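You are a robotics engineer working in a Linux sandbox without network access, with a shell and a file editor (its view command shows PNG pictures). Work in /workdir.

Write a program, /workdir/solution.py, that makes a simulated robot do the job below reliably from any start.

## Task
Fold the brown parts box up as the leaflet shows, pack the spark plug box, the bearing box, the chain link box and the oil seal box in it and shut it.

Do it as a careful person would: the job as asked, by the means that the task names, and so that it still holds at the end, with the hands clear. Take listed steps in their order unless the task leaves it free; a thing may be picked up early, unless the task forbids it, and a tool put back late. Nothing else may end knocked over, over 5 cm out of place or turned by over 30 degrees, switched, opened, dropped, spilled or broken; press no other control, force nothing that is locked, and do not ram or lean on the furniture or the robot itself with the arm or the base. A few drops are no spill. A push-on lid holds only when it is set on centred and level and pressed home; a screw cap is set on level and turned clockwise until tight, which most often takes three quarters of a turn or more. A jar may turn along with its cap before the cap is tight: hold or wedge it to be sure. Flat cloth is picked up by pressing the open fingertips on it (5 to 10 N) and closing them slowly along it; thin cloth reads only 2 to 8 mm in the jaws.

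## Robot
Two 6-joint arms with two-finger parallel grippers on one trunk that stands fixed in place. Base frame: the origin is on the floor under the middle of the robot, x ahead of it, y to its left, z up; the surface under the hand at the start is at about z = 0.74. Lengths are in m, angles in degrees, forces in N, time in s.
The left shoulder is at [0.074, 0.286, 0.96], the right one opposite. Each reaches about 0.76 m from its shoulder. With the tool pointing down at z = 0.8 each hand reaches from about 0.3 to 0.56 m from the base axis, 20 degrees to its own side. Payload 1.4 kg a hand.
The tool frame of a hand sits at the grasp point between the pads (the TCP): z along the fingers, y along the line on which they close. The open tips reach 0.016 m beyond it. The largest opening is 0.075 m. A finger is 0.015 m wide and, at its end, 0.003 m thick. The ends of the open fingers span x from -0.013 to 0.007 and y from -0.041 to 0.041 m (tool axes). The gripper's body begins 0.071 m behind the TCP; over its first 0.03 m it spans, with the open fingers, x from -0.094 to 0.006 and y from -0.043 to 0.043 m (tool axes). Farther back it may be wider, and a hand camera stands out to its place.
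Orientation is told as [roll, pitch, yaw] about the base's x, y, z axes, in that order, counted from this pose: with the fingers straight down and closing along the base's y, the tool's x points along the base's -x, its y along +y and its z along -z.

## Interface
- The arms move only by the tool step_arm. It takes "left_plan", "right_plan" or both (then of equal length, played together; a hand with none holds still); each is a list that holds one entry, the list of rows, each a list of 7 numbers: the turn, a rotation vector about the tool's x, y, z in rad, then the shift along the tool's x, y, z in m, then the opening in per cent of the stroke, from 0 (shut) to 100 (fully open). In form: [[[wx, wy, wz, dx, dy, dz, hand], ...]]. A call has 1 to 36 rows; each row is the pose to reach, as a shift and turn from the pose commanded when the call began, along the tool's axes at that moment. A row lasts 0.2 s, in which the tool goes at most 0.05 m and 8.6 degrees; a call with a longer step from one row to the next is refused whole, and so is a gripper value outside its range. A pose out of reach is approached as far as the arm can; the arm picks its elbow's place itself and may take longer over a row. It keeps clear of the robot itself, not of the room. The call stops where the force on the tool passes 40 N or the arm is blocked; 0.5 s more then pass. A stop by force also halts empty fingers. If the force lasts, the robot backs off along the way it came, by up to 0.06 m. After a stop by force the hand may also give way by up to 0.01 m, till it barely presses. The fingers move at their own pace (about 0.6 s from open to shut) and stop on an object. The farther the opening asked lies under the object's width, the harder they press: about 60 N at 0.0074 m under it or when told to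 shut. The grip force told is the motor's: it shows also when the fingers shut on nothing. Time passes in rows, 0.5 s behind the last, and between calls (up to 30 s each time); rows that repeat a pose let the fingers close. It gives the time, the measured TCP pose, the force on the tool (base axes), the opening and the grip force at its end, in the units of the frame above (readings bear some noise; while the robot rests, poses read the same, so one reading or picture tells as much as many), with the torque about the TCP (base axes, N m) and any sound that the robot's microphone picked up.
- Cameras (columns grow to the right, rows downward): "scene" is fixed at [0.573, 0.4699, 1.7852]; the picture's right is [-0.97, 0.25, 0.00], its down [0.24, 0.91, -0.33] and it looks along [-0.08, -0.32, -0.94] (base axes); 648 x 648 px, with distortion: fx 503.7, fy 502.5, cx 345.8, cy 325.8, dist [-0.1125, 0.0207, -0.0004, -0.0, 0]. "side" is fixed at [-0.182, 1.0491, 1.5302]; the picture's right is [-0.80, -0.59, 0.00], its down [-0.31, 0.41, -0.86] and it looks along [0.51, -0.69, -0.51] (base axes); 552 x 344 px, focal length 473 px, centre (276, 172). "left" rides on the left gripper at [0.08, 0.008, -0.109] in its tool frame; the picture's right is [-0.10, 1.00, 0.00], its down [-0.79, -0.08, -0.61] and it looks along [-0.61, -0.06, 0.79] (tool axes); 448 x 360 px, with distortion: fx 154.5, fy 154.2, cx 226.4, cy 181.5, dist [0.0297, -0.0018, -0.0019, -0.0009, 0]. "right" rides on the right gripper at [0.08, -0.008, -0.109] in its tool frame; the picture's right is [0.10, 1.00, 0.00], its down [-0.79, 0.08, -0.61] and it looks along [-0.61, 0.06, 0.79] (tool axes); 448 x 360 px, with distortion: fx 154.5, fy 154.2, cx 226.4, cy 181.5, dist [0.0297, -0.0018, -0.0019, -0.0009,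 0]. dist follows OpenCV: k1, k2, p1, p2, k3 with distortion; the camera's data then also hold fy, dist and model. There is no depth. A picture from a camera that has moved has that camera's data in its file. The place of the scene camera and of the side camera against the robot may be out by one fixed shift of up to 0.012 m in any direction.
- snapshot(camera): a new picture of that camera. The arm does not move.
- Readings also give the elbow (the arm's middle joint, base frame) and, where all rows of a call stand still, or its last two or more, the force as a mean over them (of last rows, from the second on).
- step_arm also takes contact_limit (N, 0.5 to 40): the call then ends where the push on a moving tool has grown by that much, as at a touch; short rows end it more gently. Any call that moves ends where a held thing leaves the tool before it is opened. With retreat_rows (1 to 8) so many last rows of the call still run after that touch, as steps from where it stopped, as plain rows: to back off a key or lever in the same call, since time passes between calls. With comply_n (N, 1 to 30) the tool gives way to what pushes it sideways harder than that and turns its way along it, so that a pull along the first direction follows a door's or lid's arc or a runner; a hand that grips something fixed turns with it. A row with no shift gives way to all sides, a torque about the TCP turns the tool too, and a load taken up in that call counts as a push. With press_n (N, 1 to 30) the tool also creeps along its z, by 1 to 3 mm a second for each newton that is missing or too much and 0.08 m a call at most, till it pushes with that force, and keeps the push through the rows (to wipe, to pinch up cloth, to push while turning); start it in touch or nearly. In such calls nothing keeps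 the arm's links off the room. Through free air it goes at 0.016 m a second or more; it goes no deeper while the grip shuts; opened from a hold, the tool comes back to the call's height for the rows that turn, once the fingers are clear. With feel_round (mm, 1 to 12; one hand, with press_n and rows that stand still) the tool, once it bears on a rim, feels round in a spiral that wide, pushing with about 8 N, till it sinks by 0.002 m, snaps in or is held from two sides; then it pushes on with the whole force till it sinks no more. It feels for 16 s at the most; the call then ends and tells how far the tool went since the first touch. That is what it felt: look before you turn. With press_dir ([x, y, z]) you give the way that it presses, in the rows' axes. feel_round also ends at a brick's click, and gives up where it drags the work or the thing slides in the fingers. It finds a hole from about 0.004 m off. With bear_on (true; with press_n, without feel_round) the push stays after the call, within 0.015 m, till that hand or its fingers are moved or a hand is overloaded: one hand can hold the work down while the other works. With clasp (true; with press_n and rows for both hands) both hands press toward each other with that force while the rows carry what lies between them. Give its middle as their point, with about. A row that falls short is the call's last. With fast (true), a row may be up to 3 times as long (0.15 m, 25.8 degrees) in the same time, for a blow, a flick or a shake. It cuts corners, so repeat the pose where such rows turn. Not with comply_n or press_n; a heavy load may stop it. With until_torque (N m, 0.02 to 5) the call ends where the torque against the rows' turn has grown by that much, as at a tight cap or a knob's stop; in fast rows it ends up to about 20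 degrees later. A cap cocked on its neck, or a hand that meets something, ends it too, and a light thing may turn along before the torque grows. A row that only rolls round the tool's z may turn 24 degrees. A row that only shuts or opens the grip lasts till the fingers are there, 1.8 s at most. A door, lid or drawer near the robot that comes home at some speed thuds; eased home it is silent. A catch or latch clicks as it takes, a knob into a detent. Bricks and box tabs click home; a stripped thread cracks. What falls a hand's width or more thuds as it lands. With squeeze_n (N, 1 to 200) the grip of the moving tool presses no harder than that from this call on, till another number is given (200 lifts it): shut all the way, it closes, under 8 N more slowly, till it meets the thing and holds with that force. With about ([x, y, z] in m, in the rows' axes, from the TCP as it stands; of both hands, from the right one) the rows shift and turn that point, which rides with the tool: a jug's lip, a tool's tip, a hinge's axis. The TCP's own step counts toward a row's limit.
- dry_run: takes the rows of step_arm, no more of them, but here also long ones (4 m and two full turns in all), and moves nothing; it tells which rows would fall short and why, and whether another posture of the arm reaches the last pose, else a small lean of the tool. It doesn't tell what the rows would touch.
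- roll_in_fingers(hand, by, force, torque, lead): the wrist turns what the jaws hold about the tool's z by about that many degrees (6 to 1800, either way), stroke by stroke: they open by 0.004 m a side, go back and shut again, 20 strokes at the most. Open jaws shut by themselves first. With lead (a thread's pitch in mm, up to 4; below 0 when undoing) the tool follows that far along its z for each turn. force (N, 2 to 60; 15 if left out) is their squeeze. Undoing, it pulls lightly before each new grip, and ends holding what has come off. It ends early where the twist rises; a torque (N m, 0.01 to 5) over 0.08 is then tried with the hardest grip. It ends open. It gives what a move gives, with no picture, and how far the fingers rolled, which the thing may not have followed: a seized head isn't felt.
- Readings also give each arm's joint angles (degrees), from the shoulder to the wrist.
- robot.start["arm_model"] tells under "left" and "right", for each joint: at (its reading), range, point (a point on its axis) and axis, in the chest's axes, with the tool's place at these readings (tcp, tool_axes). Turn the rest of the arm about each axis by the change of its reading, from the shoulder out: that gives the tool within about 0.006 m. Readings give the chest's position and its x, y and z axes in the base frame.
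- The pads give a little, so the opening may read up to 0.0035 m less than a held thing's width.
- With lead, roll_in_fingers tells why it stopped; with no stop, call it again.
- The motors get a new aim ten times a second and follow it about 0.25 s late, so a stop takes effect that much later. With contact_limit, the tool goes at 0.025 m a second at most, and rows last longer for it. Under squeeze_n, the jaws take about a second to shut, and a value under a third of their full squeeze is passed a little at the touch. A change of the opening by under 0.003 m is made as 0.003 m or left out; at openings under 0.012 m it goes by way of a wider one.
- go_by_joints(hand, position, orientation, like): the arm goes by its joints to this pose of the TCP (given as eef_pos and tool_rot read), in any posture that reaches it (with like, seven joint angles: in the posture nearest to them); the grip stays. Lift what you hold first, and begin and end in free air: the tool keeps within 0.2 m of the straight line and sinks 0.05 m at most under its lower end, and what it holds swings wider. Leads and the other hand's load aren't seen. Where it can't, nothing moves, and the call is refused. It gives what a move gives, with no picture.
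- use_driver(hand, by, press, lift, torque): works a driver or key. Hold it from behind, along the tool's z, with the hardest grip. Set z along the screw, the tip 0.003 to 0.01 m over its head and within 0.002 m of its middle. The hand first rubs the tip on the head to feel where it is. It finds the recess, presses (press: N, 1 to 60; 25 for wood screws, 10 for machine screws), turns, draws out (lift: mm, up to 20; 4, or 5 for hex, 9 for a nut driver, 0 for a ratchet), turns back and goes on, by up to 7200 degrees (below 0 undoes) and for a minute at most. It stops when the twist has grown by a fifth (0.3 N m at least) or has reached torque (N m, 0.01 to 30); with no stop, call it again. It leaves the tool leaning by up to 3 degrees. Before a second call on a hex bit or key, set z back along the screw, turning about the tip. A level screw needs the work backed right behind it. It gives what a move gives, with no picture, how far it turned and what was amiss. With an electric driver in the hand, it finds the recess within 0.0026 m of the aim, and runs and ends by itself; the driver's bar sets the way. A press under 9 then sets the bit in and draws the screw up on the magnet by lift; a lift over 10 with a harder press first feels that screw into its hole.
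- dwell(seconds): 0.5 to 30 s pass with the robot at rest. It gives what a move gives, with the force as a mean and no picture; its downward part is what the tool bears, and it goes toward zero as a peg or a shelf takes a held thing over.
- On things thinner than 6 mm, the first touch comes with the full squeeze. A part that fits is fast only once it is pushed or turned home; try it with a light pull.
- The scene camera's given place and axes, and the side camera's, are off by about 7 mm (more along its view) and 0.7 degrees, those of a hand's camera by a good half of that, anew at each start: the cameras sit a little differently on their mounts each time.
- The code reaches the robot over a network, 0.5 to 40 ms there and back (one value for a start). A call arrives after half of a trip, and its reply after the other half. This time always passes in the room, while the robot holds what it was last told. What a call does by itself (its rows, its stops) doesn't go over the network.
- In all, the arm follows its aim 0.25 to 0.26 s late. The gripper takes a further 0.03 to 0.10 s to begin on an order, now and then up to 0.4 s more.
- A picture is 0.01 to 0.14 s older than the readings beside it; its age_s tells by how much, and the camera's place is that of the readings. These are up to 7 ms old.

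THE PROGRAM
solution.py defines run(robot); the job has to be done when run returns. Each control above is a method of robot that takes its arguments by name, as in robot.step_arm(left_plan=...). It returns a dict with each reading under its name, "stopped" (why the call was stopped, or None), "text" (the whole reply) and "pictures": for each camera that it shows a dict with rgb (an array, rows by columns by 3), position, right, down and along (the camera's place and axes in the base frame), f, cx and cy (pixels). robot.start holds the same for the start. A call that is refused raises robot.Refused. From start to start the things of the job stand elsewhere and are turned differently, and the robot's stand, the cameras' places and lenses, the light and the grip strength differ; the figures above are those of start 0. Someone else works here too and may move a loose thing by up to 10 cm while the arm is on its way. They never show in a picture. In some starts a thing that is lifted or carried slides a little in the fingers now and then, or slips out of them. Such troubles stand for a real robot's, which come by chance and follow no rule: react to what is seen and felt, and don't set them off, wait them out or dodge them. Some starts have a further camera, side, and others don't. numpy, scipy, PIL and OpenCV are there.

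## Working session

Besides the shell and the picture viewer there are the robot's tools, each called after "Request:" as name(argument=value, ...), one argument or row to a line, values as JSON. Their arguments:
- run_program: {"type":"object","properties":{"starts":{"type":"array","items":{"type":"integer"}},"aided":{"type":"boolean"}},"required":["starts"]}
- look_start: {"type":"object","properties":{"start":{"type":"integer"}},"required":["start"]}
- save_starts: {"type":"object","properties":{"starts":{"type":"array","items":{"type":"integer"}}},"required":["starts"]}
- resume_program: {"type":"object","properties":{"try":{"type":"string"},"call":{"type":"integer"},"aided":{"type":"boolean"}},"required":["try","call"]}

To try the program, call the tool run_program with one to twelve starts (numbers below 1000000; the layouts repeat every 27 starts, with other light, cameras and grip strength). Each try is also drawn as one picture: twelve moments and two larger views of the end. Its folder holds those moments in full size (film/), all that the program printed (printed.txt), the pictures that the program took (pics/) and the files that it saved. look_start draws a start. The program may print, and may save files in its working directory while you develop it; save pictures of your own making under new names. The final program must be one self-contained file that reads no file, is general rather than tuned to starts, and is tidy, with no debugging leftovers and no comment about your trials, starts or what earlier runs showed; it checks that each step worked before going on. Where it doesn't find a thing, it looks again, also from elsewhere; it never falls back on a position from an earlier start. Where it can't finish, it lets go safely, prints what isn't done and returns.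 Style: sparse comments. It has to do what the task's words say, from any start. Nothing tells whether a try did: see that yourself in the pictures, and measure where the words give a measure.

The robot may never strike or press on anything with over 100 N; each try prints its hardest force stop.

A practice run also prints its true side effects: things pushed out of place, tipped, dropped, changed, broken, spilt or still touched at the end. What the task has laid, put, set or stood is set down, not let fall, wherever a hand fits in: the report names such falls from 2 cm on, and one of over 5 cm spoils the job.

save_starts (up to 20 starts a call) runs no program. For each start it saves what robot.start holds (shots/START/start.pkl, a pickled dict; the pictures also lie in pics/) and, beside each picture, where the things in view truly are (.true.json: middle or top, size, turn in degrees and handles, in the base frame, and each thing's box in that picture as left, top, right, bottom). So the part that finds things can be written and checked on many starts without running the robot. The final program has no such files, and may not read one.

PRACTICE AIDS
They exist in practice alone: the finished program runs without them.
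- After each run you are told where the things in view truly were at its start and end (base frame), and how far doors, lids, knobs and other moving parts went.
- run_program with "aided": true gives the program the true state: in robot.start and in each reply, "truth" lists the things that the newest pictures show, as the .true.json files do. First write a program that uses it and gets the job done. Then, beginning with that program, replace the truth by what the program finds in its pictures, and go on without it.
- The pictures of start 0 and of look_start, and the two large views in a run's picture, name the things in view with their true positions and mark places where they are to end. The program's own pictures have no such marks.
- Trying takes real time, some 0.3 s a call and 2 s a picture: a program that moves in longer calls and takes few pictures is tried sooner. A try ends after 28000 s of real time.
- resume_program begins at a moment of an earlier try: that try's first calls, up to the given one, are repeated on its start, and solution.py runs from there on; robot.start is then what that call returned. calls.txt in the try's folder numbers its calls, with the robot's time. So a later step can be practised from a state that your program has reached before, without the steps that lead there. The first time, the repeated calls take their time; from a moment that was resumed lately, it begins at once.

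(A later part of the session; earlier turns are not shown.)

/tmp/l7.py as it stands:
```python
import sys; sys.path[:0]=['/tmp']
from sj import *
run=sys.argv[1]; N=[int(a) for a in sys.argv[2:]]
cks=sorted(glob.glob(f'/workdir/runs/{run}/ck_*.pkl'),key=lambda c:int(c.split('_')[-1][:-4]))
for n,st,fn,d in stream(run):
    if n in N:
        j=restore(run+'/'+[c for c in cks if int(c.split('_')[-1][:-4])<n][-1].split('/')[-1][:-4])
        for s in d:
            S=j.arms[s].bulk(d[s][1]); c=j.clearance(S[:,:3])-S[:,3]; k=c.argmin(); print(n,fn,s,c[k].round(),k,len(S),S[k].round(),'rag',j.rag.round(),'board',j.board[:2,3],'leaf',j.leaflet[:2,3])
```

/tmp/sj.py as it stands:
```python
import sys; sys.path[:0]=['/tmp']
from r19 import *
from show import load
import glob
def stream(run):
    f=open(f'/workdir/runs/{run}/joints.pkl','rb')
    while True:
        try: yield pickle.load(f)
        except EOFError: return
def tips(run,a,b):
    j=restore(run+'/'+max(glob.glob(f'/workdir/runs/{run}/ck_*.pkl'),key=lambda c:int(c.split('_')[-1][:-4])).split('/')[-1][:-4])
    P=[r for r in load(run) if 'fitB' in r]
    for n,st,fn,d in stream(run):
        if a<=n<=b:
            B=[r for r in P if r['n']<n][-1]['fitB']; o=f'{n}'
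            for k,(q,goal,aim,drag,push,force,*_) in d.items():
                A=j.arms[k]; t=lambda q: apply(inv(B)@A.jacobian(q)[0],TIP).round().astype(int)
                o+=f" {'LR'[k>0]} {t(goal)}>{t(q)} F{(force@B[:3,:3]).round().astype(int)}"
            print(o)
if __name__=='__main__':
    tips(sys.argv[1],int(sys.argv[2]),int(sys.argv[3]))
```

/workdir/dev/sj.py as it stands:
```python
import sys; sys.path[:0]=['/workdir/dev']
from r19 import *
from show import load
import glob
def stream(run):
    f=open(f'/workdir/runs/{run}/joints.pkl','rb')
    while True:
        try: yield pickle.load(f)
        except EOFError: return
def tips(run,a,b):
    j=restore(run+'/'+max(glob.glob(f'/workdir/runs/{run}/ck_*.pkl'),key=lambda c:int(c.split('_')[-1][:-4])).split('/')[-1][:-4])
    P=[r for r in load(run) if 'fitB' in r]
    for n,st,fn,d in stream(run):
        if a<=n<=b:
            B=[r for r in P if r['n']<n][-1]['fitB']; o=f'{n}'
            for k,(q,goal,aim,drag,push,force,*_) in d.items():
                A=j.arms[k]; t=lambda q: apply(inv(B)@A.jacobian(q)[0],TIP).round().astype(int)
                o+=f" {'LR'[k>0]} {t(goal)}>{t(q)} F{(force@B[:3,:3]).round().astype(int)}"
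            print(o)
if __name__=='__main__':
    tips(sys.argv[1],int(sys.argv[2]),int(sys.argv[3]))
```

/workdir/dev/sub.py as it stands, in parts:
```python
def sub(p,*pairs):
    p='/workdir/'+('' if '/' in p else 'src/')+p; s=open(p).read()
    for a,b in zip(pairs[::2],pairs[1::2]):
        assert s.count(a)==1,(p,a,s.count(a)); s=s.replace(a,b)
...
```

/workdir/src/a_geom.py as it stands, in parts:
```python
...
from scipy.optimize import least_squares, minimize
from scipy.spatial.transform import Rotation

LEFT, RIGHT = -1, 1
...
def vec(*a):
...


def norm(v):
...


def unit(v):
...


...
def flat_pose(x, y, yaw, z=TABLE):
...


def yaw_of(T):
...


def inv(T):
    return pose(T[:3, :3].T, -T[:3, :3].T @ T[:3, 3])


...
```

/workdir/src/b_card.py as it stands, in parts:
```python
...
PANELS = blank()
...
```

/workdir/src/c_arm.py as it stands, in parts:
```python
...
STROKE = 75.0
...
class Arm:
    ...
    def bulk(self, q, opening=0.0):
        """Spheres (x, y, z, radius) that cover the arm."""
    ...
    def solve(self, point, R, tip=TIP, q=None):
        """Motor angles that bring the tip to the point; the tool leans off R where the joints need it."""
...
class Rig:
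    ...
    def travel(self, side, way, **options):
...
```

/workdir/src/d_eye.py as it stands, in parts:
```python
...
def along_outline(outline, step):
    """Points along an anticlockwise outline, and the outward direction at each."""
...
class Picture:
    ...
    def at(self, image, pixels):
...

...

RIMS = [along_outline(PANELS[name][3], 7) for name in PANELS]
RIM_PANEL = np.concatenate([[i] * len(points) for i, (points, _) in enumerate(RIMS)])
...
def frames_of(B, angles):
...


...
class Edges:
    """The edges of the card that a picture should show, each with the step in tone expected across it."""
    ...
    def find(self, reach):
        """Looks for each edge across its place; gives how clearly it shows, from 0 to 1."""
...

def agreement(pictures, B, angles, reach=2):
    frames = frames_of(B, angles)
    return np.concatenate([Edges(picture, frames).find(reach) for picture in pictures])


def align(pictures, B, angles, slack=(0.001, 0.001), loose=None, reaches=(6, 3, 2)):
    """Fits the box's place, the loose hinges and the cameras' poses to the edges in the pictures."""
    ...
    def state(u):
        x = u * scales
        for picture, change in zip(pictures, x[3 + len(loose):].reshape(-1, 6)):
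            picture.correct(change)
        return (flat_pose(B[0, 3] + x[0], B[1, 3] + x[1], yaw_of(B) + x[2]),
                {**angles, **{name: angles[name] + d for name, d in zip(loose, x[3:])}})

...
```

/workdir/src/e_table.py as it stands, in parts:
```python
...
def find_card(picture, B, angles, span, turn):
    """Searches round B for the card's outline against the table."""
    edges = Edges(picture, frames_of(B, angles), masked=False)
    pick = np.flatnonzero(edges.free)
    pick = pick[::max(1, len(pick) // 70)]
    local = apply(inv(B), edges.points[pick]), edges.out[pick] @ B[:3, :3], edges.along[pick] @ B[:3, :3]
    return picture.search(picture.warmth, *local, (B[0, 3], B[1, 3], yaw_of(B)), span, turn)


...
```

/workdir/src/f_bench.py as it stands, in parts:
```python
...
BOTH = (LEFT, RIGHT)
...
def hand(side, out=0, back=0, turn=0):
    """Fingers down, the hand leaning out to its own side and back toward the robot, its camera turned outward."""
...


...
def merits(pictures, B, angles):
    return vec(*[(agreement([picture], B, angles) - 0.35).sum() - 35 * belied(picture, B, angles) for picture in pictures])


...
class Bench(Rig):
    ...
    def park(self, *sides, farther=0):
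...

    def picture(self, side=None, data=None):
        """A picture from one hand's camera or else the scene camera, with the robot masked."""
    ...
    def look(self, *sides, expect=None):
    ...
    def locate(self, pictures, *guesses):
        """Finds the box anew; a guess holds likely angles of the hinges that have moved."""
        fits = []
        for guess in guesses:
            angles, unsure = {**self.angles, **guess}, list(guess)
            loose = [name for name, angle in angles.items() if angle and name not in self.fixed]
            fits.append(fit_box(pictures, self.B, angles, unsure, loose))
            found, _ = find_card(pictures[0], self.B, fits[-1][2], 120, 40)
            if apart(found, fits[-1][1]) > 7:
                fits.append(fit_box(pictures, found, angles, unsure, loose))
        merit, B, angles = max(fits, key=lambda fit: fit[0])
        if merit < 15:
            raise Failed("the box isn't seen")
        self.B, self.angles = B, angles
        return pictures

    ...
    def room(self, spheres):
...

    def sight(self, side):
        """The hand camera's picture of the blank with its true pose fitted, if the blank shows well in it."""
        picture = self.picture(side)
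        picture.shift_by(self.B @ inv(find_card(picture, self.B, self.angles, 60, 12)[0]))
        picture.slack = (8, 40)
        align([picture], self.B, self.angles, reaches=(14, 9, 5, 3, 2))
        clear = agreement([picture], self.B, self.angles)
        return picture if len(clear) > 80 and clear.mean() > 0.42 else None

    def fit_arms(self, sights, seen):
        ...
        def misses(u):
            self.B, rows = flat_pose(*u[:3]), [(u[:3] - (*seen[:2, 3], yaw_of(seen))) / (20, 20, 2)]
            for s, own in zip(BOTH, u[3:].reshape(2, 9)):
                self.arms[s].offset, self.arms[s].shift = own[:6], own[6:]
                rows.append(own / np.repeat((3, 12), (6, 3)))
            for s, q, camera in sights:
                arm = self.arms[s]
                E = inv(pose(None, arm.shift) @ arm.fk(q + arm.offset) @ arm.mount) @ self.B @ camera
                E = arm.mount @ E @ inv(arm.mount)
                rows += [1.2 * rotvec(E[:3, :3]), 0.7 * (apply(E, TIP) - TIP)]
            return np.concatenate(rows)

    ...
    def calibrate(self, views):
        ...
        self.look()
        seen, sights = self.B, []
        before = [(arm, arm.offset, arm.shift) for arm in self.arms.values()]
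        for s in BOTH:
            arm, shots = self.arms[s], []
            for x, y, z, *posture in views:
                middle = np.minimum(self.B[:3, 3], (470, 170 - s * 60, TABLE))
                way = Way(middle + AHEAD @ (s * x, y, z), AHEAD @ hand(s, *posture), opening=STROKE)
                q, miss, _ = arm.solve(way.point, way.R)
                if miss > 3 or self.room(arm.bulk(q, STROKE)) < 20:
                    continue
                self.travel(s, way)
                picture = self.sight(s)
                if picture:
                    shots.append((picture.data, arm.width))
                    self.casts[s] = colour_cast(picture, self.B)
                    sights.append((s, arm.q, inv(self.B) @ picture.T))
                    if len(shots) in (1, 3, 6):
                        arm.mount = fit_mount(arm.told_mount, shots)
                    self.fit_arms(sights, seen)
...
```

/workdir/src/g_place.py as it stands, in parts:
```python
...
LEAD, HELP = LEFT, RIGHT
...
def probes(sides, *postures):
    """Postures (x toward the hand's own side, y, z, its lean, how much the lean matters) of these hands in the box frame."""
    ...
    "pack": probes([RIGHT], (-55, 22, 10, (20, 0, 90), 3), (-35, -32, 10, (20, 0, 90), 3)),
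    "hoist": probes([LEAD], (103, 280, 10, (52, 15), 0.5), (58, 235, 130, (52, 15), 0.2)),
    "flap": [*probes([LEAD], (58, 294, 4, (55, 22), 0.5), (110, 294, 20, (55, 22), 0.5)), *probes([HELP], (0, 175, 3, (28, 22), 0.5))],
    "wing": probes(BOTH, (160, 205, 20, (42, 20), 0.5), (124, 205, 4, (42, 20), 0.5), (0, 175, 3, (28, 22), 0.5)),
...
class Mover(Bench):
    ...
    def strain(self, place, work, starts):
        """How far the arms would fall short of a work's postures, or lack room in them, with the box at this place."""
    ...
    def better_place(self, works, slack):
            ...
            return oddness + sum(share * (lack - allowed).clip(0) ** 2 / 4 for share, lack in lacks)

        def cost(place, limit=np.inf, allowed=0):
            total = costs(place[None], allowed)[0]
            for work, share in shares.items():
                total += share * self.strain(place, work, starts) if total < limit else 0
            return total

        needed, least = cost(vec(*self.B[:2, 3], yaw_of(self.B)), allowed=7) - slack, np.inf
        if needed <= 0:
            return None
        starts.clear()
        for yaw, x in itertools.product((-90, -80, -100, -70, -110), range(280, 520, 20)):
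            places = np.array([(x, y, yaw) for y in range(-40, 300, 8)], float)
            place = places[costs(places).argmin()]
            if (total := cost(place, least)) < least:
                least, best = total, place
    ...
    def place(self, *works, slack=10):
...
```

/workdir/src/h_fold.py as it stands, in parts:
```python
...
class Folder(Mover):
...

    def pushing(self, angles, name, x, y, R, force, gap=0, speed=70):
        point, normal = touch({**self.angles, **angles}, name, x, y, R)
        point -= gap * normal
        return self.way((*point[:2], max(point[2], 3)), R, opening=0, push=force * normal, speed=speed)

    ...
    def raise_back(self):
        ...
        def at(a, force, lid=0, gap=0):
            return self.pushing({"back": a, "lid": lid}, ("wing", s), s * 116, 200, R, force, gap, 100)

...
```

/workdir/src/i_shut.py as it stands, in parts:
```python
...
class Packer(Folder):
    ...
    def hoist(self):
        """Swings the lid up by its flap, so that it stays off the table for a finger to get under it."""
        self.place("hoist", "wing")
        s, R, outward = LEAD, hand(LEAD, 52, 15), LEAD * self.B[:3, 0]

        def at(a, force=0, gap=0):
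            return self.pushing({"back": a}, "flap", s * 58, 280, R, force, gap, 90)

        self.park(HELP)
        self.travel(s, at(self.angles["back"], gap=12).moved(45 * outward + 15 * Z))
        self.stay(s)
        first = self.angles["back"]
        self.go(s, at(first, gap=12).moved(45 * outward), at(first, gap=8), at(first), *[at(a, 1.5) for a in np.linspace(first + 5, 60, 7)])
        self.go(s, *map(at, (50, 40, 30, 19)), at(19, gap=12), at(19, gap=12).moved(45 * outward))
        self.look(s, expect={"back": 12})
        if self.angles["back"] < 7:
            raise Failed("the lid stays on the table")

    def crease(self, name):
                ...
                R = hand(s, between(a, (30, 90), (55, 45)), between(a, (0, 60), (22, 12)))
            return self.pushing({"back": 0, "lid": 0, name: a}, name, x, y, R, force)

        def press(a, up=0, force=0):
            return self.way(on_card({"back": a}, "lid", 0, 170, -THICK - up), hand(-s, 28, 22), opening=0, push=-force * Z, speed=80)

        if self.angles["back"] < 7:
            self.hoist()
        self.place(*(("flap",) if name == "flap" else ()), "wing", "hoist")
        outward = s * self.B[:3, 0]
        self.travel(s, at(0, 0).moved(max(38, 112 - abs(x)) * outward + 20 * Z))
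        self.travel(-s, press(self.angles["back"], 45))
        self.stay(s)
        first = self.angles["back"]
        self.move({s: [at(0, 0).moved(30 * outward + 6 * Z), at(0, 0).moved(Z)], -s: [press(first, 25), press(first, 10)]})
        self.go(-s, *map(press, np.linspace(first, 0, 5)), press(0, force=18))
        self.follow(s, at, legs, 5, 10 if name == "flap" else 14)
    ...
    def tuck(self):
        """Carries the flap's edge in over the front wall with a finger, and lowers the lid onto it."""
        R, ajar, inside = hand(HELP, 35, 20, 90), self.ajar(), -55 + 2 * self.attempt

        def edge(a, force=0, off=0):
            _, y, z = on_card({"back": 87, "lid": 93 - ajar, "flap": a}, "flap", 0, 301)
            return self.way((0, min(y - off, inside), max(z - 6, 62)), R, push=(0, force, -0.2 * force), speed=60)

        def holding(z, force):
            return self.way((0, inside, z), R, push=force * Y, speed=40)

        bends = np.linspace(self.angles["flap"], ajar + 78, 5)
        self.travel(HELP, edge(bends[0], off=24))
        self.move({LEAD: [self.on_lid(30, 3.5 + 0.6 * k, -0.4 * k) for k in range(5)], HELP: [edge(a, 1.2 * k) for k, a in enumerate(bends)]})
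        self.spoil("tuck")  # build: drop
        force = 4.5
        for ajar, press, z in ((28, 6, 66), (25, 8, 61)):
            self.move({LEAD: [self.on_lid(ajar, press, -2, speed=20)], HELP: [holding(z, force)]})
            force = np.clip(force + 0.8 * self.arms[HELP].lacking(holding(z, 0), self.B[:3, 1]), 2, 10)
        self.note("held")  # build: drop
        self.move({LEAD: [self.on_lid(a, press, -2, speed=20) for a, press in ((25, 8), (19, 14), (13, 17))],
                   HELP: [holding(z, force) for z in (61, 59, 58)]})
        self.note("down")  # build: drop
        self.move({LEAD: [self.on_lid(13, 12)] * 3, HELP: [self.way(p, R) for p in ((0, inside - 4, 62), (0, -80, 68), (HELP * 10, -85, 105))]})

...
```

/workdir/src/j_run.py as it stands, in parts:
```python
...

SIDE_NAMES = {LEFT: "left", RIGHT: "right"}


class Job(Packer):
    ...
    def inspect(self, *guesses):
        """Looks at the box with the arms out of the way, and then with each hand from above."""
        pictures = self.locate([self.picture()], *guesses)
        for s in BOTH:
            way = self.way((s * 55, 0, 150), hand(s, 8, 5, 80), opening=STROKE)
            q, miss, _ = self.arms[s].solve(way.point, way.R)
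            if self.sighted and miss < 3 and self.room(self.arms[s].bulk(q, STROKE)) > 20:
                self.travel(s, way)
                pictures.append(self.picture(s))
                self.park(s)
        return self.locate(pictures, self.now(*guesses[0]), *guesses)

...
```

```bash
cd /workdir && PYTHONPATH=dev python - <<'E'
from sub import sub
sub('d_eye.py','''

def agreement(pictures, B, angles, reach=2):
    frames = frames_of(B, angles)
    return np.concatenate([Edges(picture, frames).find(reach) for picture in pictures])
''','''
    def merit(self):
        """How well the picture bears the edges out; those that lie on one another there count once."""
        sights = self.points - self.picture.T[:3, 3]
        apart = cdist(unit(sights), unit(sights)) * norm(sights) / RIM_STEP
        return ((self.find(2) - 0.35) / (1 - apart).clip(0).sum(0)).sum()
''','''RIMS = [along_outline(PANELS[name][3], 7) for name in PANELS]''','''RIM_STEP = 7
RIMS = [along_outline(PANELS[name][3], RIM_STEP) for name in PANELS]''')
sub('a_geom.py','''from scipy.spatial.transform''','''from scipy.spatial.distance import cdist
from scipy.spatial.transform''')
sub('f_bench.py','''[(agreement([picture], B, angles) - 0.35).sum() - 35 * belied''','''[Edges(picture, frames_of(B, angles)).merit() - 25 * belied''',
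'''clear = agreement([picture], self.B, self.angles)''','''clear = Edges(picture, frames_of(self.B, self.angles)).find(2)''','merit < 15','merit < 12')
sub('d_eye.py','''        apart = cdist(unit(sights), unit(sights)) * norm(sights) / RIM_STEP
        return ((self.find(2) - 0.35) / (1 - apart).clip(0).sum(0)).sum()''','''        overlap = (1 - cdist(unit(sights), unit(sights)) * norm(sights) / RIM_STEP).clip(0)
        return ((self.find(2) - 0.35) / overlap.sum(0)).sum()''')
sub('j_run.py','''        """Looks at the box with the arms out of the way, and then with each hand from above."""
        pictures = self.locate([self.picture()], *guesses)
        for s in BOTH:
            way = self.way((s * 55, 0, 150), hand(s, 8, 5, 80), opening=STROKE)
            q, miss, _ = self.arms[s].solve(way.point, way.R)
            if self.sighted and miss < 3 and self.room(self.arms[s].bulk(q, STROKE)) > 20:
                self.travel(s, way)
                pictures.append(self.picture(s))
                self.park(s)
''','''        """Looks at the box with the arms out of the way, and then with each hand from above or aside."""
        pictures = self.locate([self.picture()], *guesses)
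        for s in BOTH if self.sighted else ():
            ways = [self.way((s * x, y, z), hand(s, out, 5, 80), opening=STROKE) for x, y, z, out in LOOKOUTS]
            for way in [way for way in ways if self.free(s, way)][:1]:
                self.travel(s, way)
                pictures.append(self.picture(s))
                self.park(s)
''','''SIDE_NAMES = {LEFT: "left", RIGHT: "right"}
''','''SIDE_NAMES = {LEFT: "left", RIGHT: "right"}
LOOKOUTS = [(55, 0, 150, 8), (135, -20, 140, 15), (150, -50, 170, 10)]
''')
sub('f_bench.py','''                q, miss, _ = arm.solve(way.point, way.R)
                if miss > 3 or self.room(arm.bulk(q, STROKE)) < 20:
                    continue
''','''                if not self.free(s, way):
                    continue
''','''    def sight(self, side):''','''    def free(self, side, way):
        q, miss, _ = self.arms[side].solve(way.point, way.R)
        return miss < 3 and self.room(self.arms[side].bulk(q, STROKE)) > 20

    def sight(self, side):''')
E
grep -n agreement src/*.py dev/harness.py dev/dry.py; python dev/sj.py 083_start8 318 323; python dev/sj.py 083_start15 292 297; grep -B6 -A3 'stopped in row 6 (left hand): the force on the tool passed its limit at 40 N (the readings are from after the stop); the commanded pose is now the measured one$' runs/083_start{8,15}/log.txt | cut -c1-200
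```

```text
318 R [ 35 -35   3]>[ 39 -40   4] F[ 5 -2 30]
319 R [ 35 -35   3]>[ 39 -40   4] F[ 5 -2 30]
322 L [-116   70  130]>[-125  202    6] F[ 0 12 -3]
323 R [ 54 -50  92]>[ 53 -49  89] F[ 0  0 -3]
292 R [ 35 -35   3]>[ 38 -40   3] F[ 5 -2 25]
293 R [ 35 -35   3]>[ 37 -40   3] F[ 5 -4 26]
296 L [-116   70  130]>[-136  207   11] F[-1  3  0]
297 R [ 53 -49  91]>[ 51 -46  90] F[ 0  1 -4]
runs/083_start8/log.txt-301 t=439 cpu=70 RAISE THE BACK WALL
runs/083_start8/log.txt- 305 stay box(381,26,-90) err(-4,-4,-0.3) Lbe=90/91 Rbe=91/90 m 89 54 [0 0 3]
runs/083_start8/log.txt- 313 tip_over box(378,29,-91) err(-3,-2,-0.3) back=17/18 Lbe=90/90 Rbe=90/89 m 76 29 [-2  1 -1]
runs/083_start8/log.txt- 317 stay box(377,28,-91) err(-2,-3,0.3) back=18 Lbe=90/90 Rbe=90/89 m 104 13 [ 0  0 -1]
runs/083_start8/log.txt- 321 hold box(377,28,-91) err(-2,-2,0.4) back=18/18 Lbe=89 Rbe=89/89 m 96 13 [ 0  0 -1]
runs/083_start8/log.txt-   # 322 ['stopped in row 6 (left hand): the force on the tool passed its limit at 40 N (the readings are from after the stop); the commanded pose is now the measured one'] [ar
runs/083_start8/log.txt:!! raise the back wall: the arm stopped: stopped in row 6 (left hand): the force on the tool passed its limit at 40 N (the readings are from after the stop); the commanded pose
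runs/083_start8/log.txt- 331 inspect box(376,28,-91) err(-3,-3,0.1) back=15 Lbe=89/90 Rbe=89/89 m 125
runs/083_start8/log.txt- 337 inspect box(376,28,-91) err(-3,-3,0.2) back=17/18 Lbe=89/90 Rbe=88/89 m 125 91 90 [ 0 -1  1] [-1  2 -1]
runs/083_start8/log.txt-337 t=499 cpu=76 RAISE THE BACK WALL
--
runs/083_start15/log.txt-275 t=431 cpu=66 RAISE THE BACK WALL
runs/083_start15/log.txt- 279 stay box(378,82,-90) err(-2,5,-0.3) Lbe=92/92 Rbe=88/88 m 73 52 [-1  0  3]
runs/083_start15/log.txt- 287 tip_over box(380,86,-92) err(-3,7,-0.7) back=15/17 Lbe=92/91 Rbe=87/87 m 54 30 [ 0 -1  0]
runs/083_start15/log.txt- 291 stay box(378,84,-91) err(-1,6,-0.0) back=16 Lbe=92 Rbe=87/87 m 85 -7 [ 0  2 -2]
runs/083_start15/log.txt- 295 hold box(377,84,-91) err(-1,6,0.2) back=17/16 Lbe=92 Rbe=87/87 m 75 7 [ 1  2 -2]
runs/083_start15/log.txt-   # 296 ['stopped in row 6 (left hand): the force on the tool passed its limit at 40 N (the readings are from after the stop); the commanded pose is now the measured one'] [a
runs/083_start15/log.txt:!! raise the back wall: the arm stopped: stopped in row 6 (left hand): the force on the tool passed its limit at 40 N (the readings are from after the stop); the commanded pos
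runs/083_start15/log.txt- 305 inspect box(377,84,-91) err(-1,6,-0.1) back=13 Lbe=91/91 Rbe=86 m 109
runs/083_start15/log.txt- 311 inspect box(377,84,-91) err(-1,6,-0.0) back=15/16 Lbe=91/91 Rbe=86/87 m 107 88 87 [0 0 0] [-1  2  0]
runs/083_start15/log.txt-311 t=493 cpu=72 RAISE THE BACK WALL
```

```bash
cd /workdir && sed -n '/FOLD THE LID/,$p' runs/083_start4/log.txt | cut -c1-150; cat dev/l7.py; python dev/l7.py 083_start4 358 361 384
```

```text
307 t=506 cpu=61 FOLD THE LID'S FLAP
   place [324.   8. -90.] 1.9s
 311 stay box(367,35,-83) err(-1,6,1.0) back=39/38 Lbe=90/90 Rbe=90/89 m 61 47 [ 1 -1  1]
 317 shift box(331,11,-88) err(-1,8,1.0) back=39/37 Lbe=90/90 Rbe=90/89 m 46 42 [-2  1  0]
 321 stay box(330,10,-89) err(-0,7,-0.4) back=38/37 Lbe=90/90 Rbe=90/89 m 94 7 [-2  0  2]
 331 crease box(331,12,-90) err(1,7,0.0) back=9/10 flap=40/44 Lbe=90/90 Rbe=90/89 m 86 1 [-1  1 -2]
331 t=548 cpu=70 FOLD THE LEFT WING
   place [336.  16. -76.] 1.9s
 335 stay box(331,14,-89) err(-1,7,0.7) back=9/10 flap=41 Lbe=90/90 Rbe=90/89 m 54 44 [ 0 -1  0]
 341 shift box(337,15,-76) err(1,7,0.6) back=9/10 flap=41 Lbe=90/90 Rbe=90/89 m 60 56 [-2  1  1]
 345 stay box(337,15,-77) err(1,7,0.5) back=8/10 flap=42/44 Lbe=89/90 Rbe=90/89 m 115 11 [ 0  1 -1]
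 356 crease box(337,14,-77) err(1,7,0.0) flap=42/44 Lbe=89/90 Lw=95/95 Rbe=89/89 m 90 42 [-1  1  0]
356 t=587 cpu=75 FOLD THE RIGHT WING
   # 358 ['the left forearm leant on something, up to 6 N'] [array([-11.,  -2.,   4.]), array([-1., -0.,  1.])]
 360 stay box(337,14,-77) err(2,7,0.1) flap=42/44 Lbe=89/90 Lw=95/95 Rbe=89/89 m 145 22 [-1  0  0]
   near things -13 call 361
   # 361 ['the left forearm leant on something, up to 10 N'] [array([8., 2., 0.]), array([-0.,  1.,  1.])]
 364 hoist box(336,14,-76) err(1,6,0.6) back=12/10 flap=42/55 Lbe=89/90 Lw=96/95 Rbe=89/89 m 131 10 [4 2 0]
 368 stay box(336,14,-76) err(1,6,0.9) back=12/10 flap=42/55 Lbe=89/90 Lw=96/95 Rbe=89/89 m 61 19 [ 2 -1  2]
 379 crease box(337,13,-77) err(2,6,0.0) flap=42/55 Lbe=89/90 Lw=96/95 Rbe=89/89 Rw=94/94 m 72 43 [ 0 -3  2]
379 t=626 cpu=81 SHUT THE LID
   near things -5 call 381
 383 stay box(337,13,-77) err(2,6,-0.2) flap=42/55 Lbe=88/90 Lw=96/95 Rbe=89/89 Rw=94/94 m 137 24 [ 2  3 -1]
   near things -14 call 384
 387 hoist box(337,13,-77) err(1,6,0.3) back=9/4 lid=-4/0 flap=42/55 Lbe=88/90 Lw=96/95 Rbe=89/89 Rw=95/94 m 136 11 [0 1 0]
 389 bring_over box(337,13,-77) err(1,6,0.3) back=8/4 lid=-4/0 flap=42/55 Lbe=88/90 Lw=96/95 Rbe=89/89 Rw=95/94 m 141 11 [ 0  1 -1]
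 393 stay box(337,13,-77) err(1,6,0.2) back=7 lid=-4/0 flap=42/55 Lbe=88/90 Lw=96/95 Rbe=89/89 Rw=96 m 144 20 [ 1 -2  1]
 400 bring_over box(343,10,-81) err(1,6,-0.4) back=89 lid=62/62 flap=43/55 Lbe=88 Lw=96/95 Rbe=89 Rw=96/95 m 24 3 -5 [1 0 3] [7 3 1]
 405 bring_over box(344,11,-82) err(0,8,-0.6) back=90/90 lid=59/58 flap=43/55 Lbe=88/90 Lw=95/95 Rbe=89 Rw=96/94 m 15 -31 -39 [0 0 0] [-1  0  0]
 419 inspect box(344,8,-81) err(1,7,0.4) back=88 lid=92/94 flap=61 Lbe=88/90 Lw=95/95 Rbe=89 Rw=96/94 m 165
 425 inspect box(344,8,-80) err(1,7,0.5) back=89/88 lid=94/94 flap=56/86 Lbe=88/90 Lw=95/95 Rbe=88/90 Rw=96/94 m 159 81 80 [-1  0 -2] [-1  3  4]
END 427 t=724 undone []
import sys; sys.path[:0]=['/workdir/dev']
from sj import *
run=sys.argv[1]; N=[int(a) for a in sys.argv[2:]]
cks=sorted(glob.glob(f'/workdir/runs/{run}/ck_*.pkl'),key=lambda c:int(c.split('_')[-1][:-4]))
for n,st,fn,d in stream(run):
    if n in N:
        j=restore(run+'/'+[c for c in cks if int(c.split('_')[-1][:-4])<n][-1].split('/')[-1][:-4])
        for s in d:
            S=j.arms[s].bulk(d[s][1]); c=j.clearance(S[:,:3])-S[:,3]; k=c.argmin(); print(n,fn,s,c[k].round(),k,len(S),S[k].round(),'rag',j.rag.round(),'board',j.board[:2,3],'leaf',j.leaflet[:2,3])
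358 play -1 -6.0 87 90 [645. 333. 900.  34.] rag [ 881. -116.  740.  119.] board [ 467.5 -218. ] leaf [652.5 558.5]
361 play -1 176.0 41 90 [528. 228. 973.  17.] rag [ 881. -116.  740.  119.] board [ 467.5 -218. ] leaf [652.5 558.5]
384 play -1 174.0 41 90 [531. 227. 972.  17.] rag [ 881. -116.  740.  119.] board [ 467.5 -218. ] leaf [652.5 558.5]
```

```bash
cd /workdir && PYTHONPATH=dev python - <<'E'
from sub import sub
sub('g_place.py','''    "hoist": probes([LEAD], (103, 280, 10, (52, 15), 0.5), (58, 235, 130, (52, 15), 0.2)),
''','''    **{("hoist", s): probes([s], (103, 280, 10, (52, 15), 0.5), (58, 235, 130, (52, 15), 0.2)) for s in BOTH},
''','''cost(vec(*self.B[:2, 3], yaw_of(self.B)), allowed=7)''','''cost(place_of(self.B), allowed=7)''')
sub('a_geom.py','''def inv(T):''','''def place_of(T):
    return vec(*T[:2, 3], yaw_of(T))


def inv(T):''')
sub('e_table.py','(B[0, 3], B[1, 3], yaw_of(B)), span','place_of(B), span')
sub('d_eye.py','''        return (flat_pose(B[0, 3] + x[0], B[1, 3] + x[1], yaw_of(B) + x[2]),
                {**angles, **{name: angles[name] + d for name, d in zip(loose, x[3:])}})''','''        return flat_pose(*place_of(B) + x[:3]), {**angles, **{name: angles[name] + d for name, d in zip(loose, x[3:])}}''')
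sub('f_bench.py','(u[:3] - (*seen[:2, 3], yaw_of(seen)))','(u[:3] - place_of(seen))')
sub('i_shut.py','''        self.place("hoist", "wing")
        s, R, outward = LEAD, hand(LEAD, 52, 15), LEAD * self.B[:3, 0]
''','''        s = min(BOTH, key=lambda side: self.strain(place_of(self.B), ("hoist", side), {}))
        self.place(("hoist", s), "wing")
        R, outward = hand(s, 52, 15), s * self.B[:3, 0]
''','''        self.park(HELP)
        self.travel(s, at(self.angles["back"], gap=12)''','''        self.park(-s)
        self.travel(s, at(self.angles["back"], gap=12)''','''self.place(*(("flap",) if name == "flap" else ()), "wing", "hoist")''','''self.place(*(("flap",) if name == "flap" else ()), "wing")''',
'''np.linspace(self.angles["flap"], ajar + 78, 5)''','''np.linspace(np.clip(self.angles["flap"], 40, 65), ajar + 78, 5)''',
'''        self.look(s, expect={"back": 12})
''','''        self.angles["flap"] = max(self.angles["flap"], 53)
        self.look(s, expect={"back": 12})
''')
sub('h_fold.py','''    def pushing(self, angles, name, x, y, R, force, gap=0, speed=70):''','''    def pushing(self, angles, name, x, y, R, force, gap=0, speed=70, lowest=3):''','max(point[2], 3)), R','max(point[2], lowest)), R',
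'''R, force, gap, 100)''','''R, force, gap, 100, 11)''')
E
python dev/build.py dev
```

```text
dev 1984 lines
```

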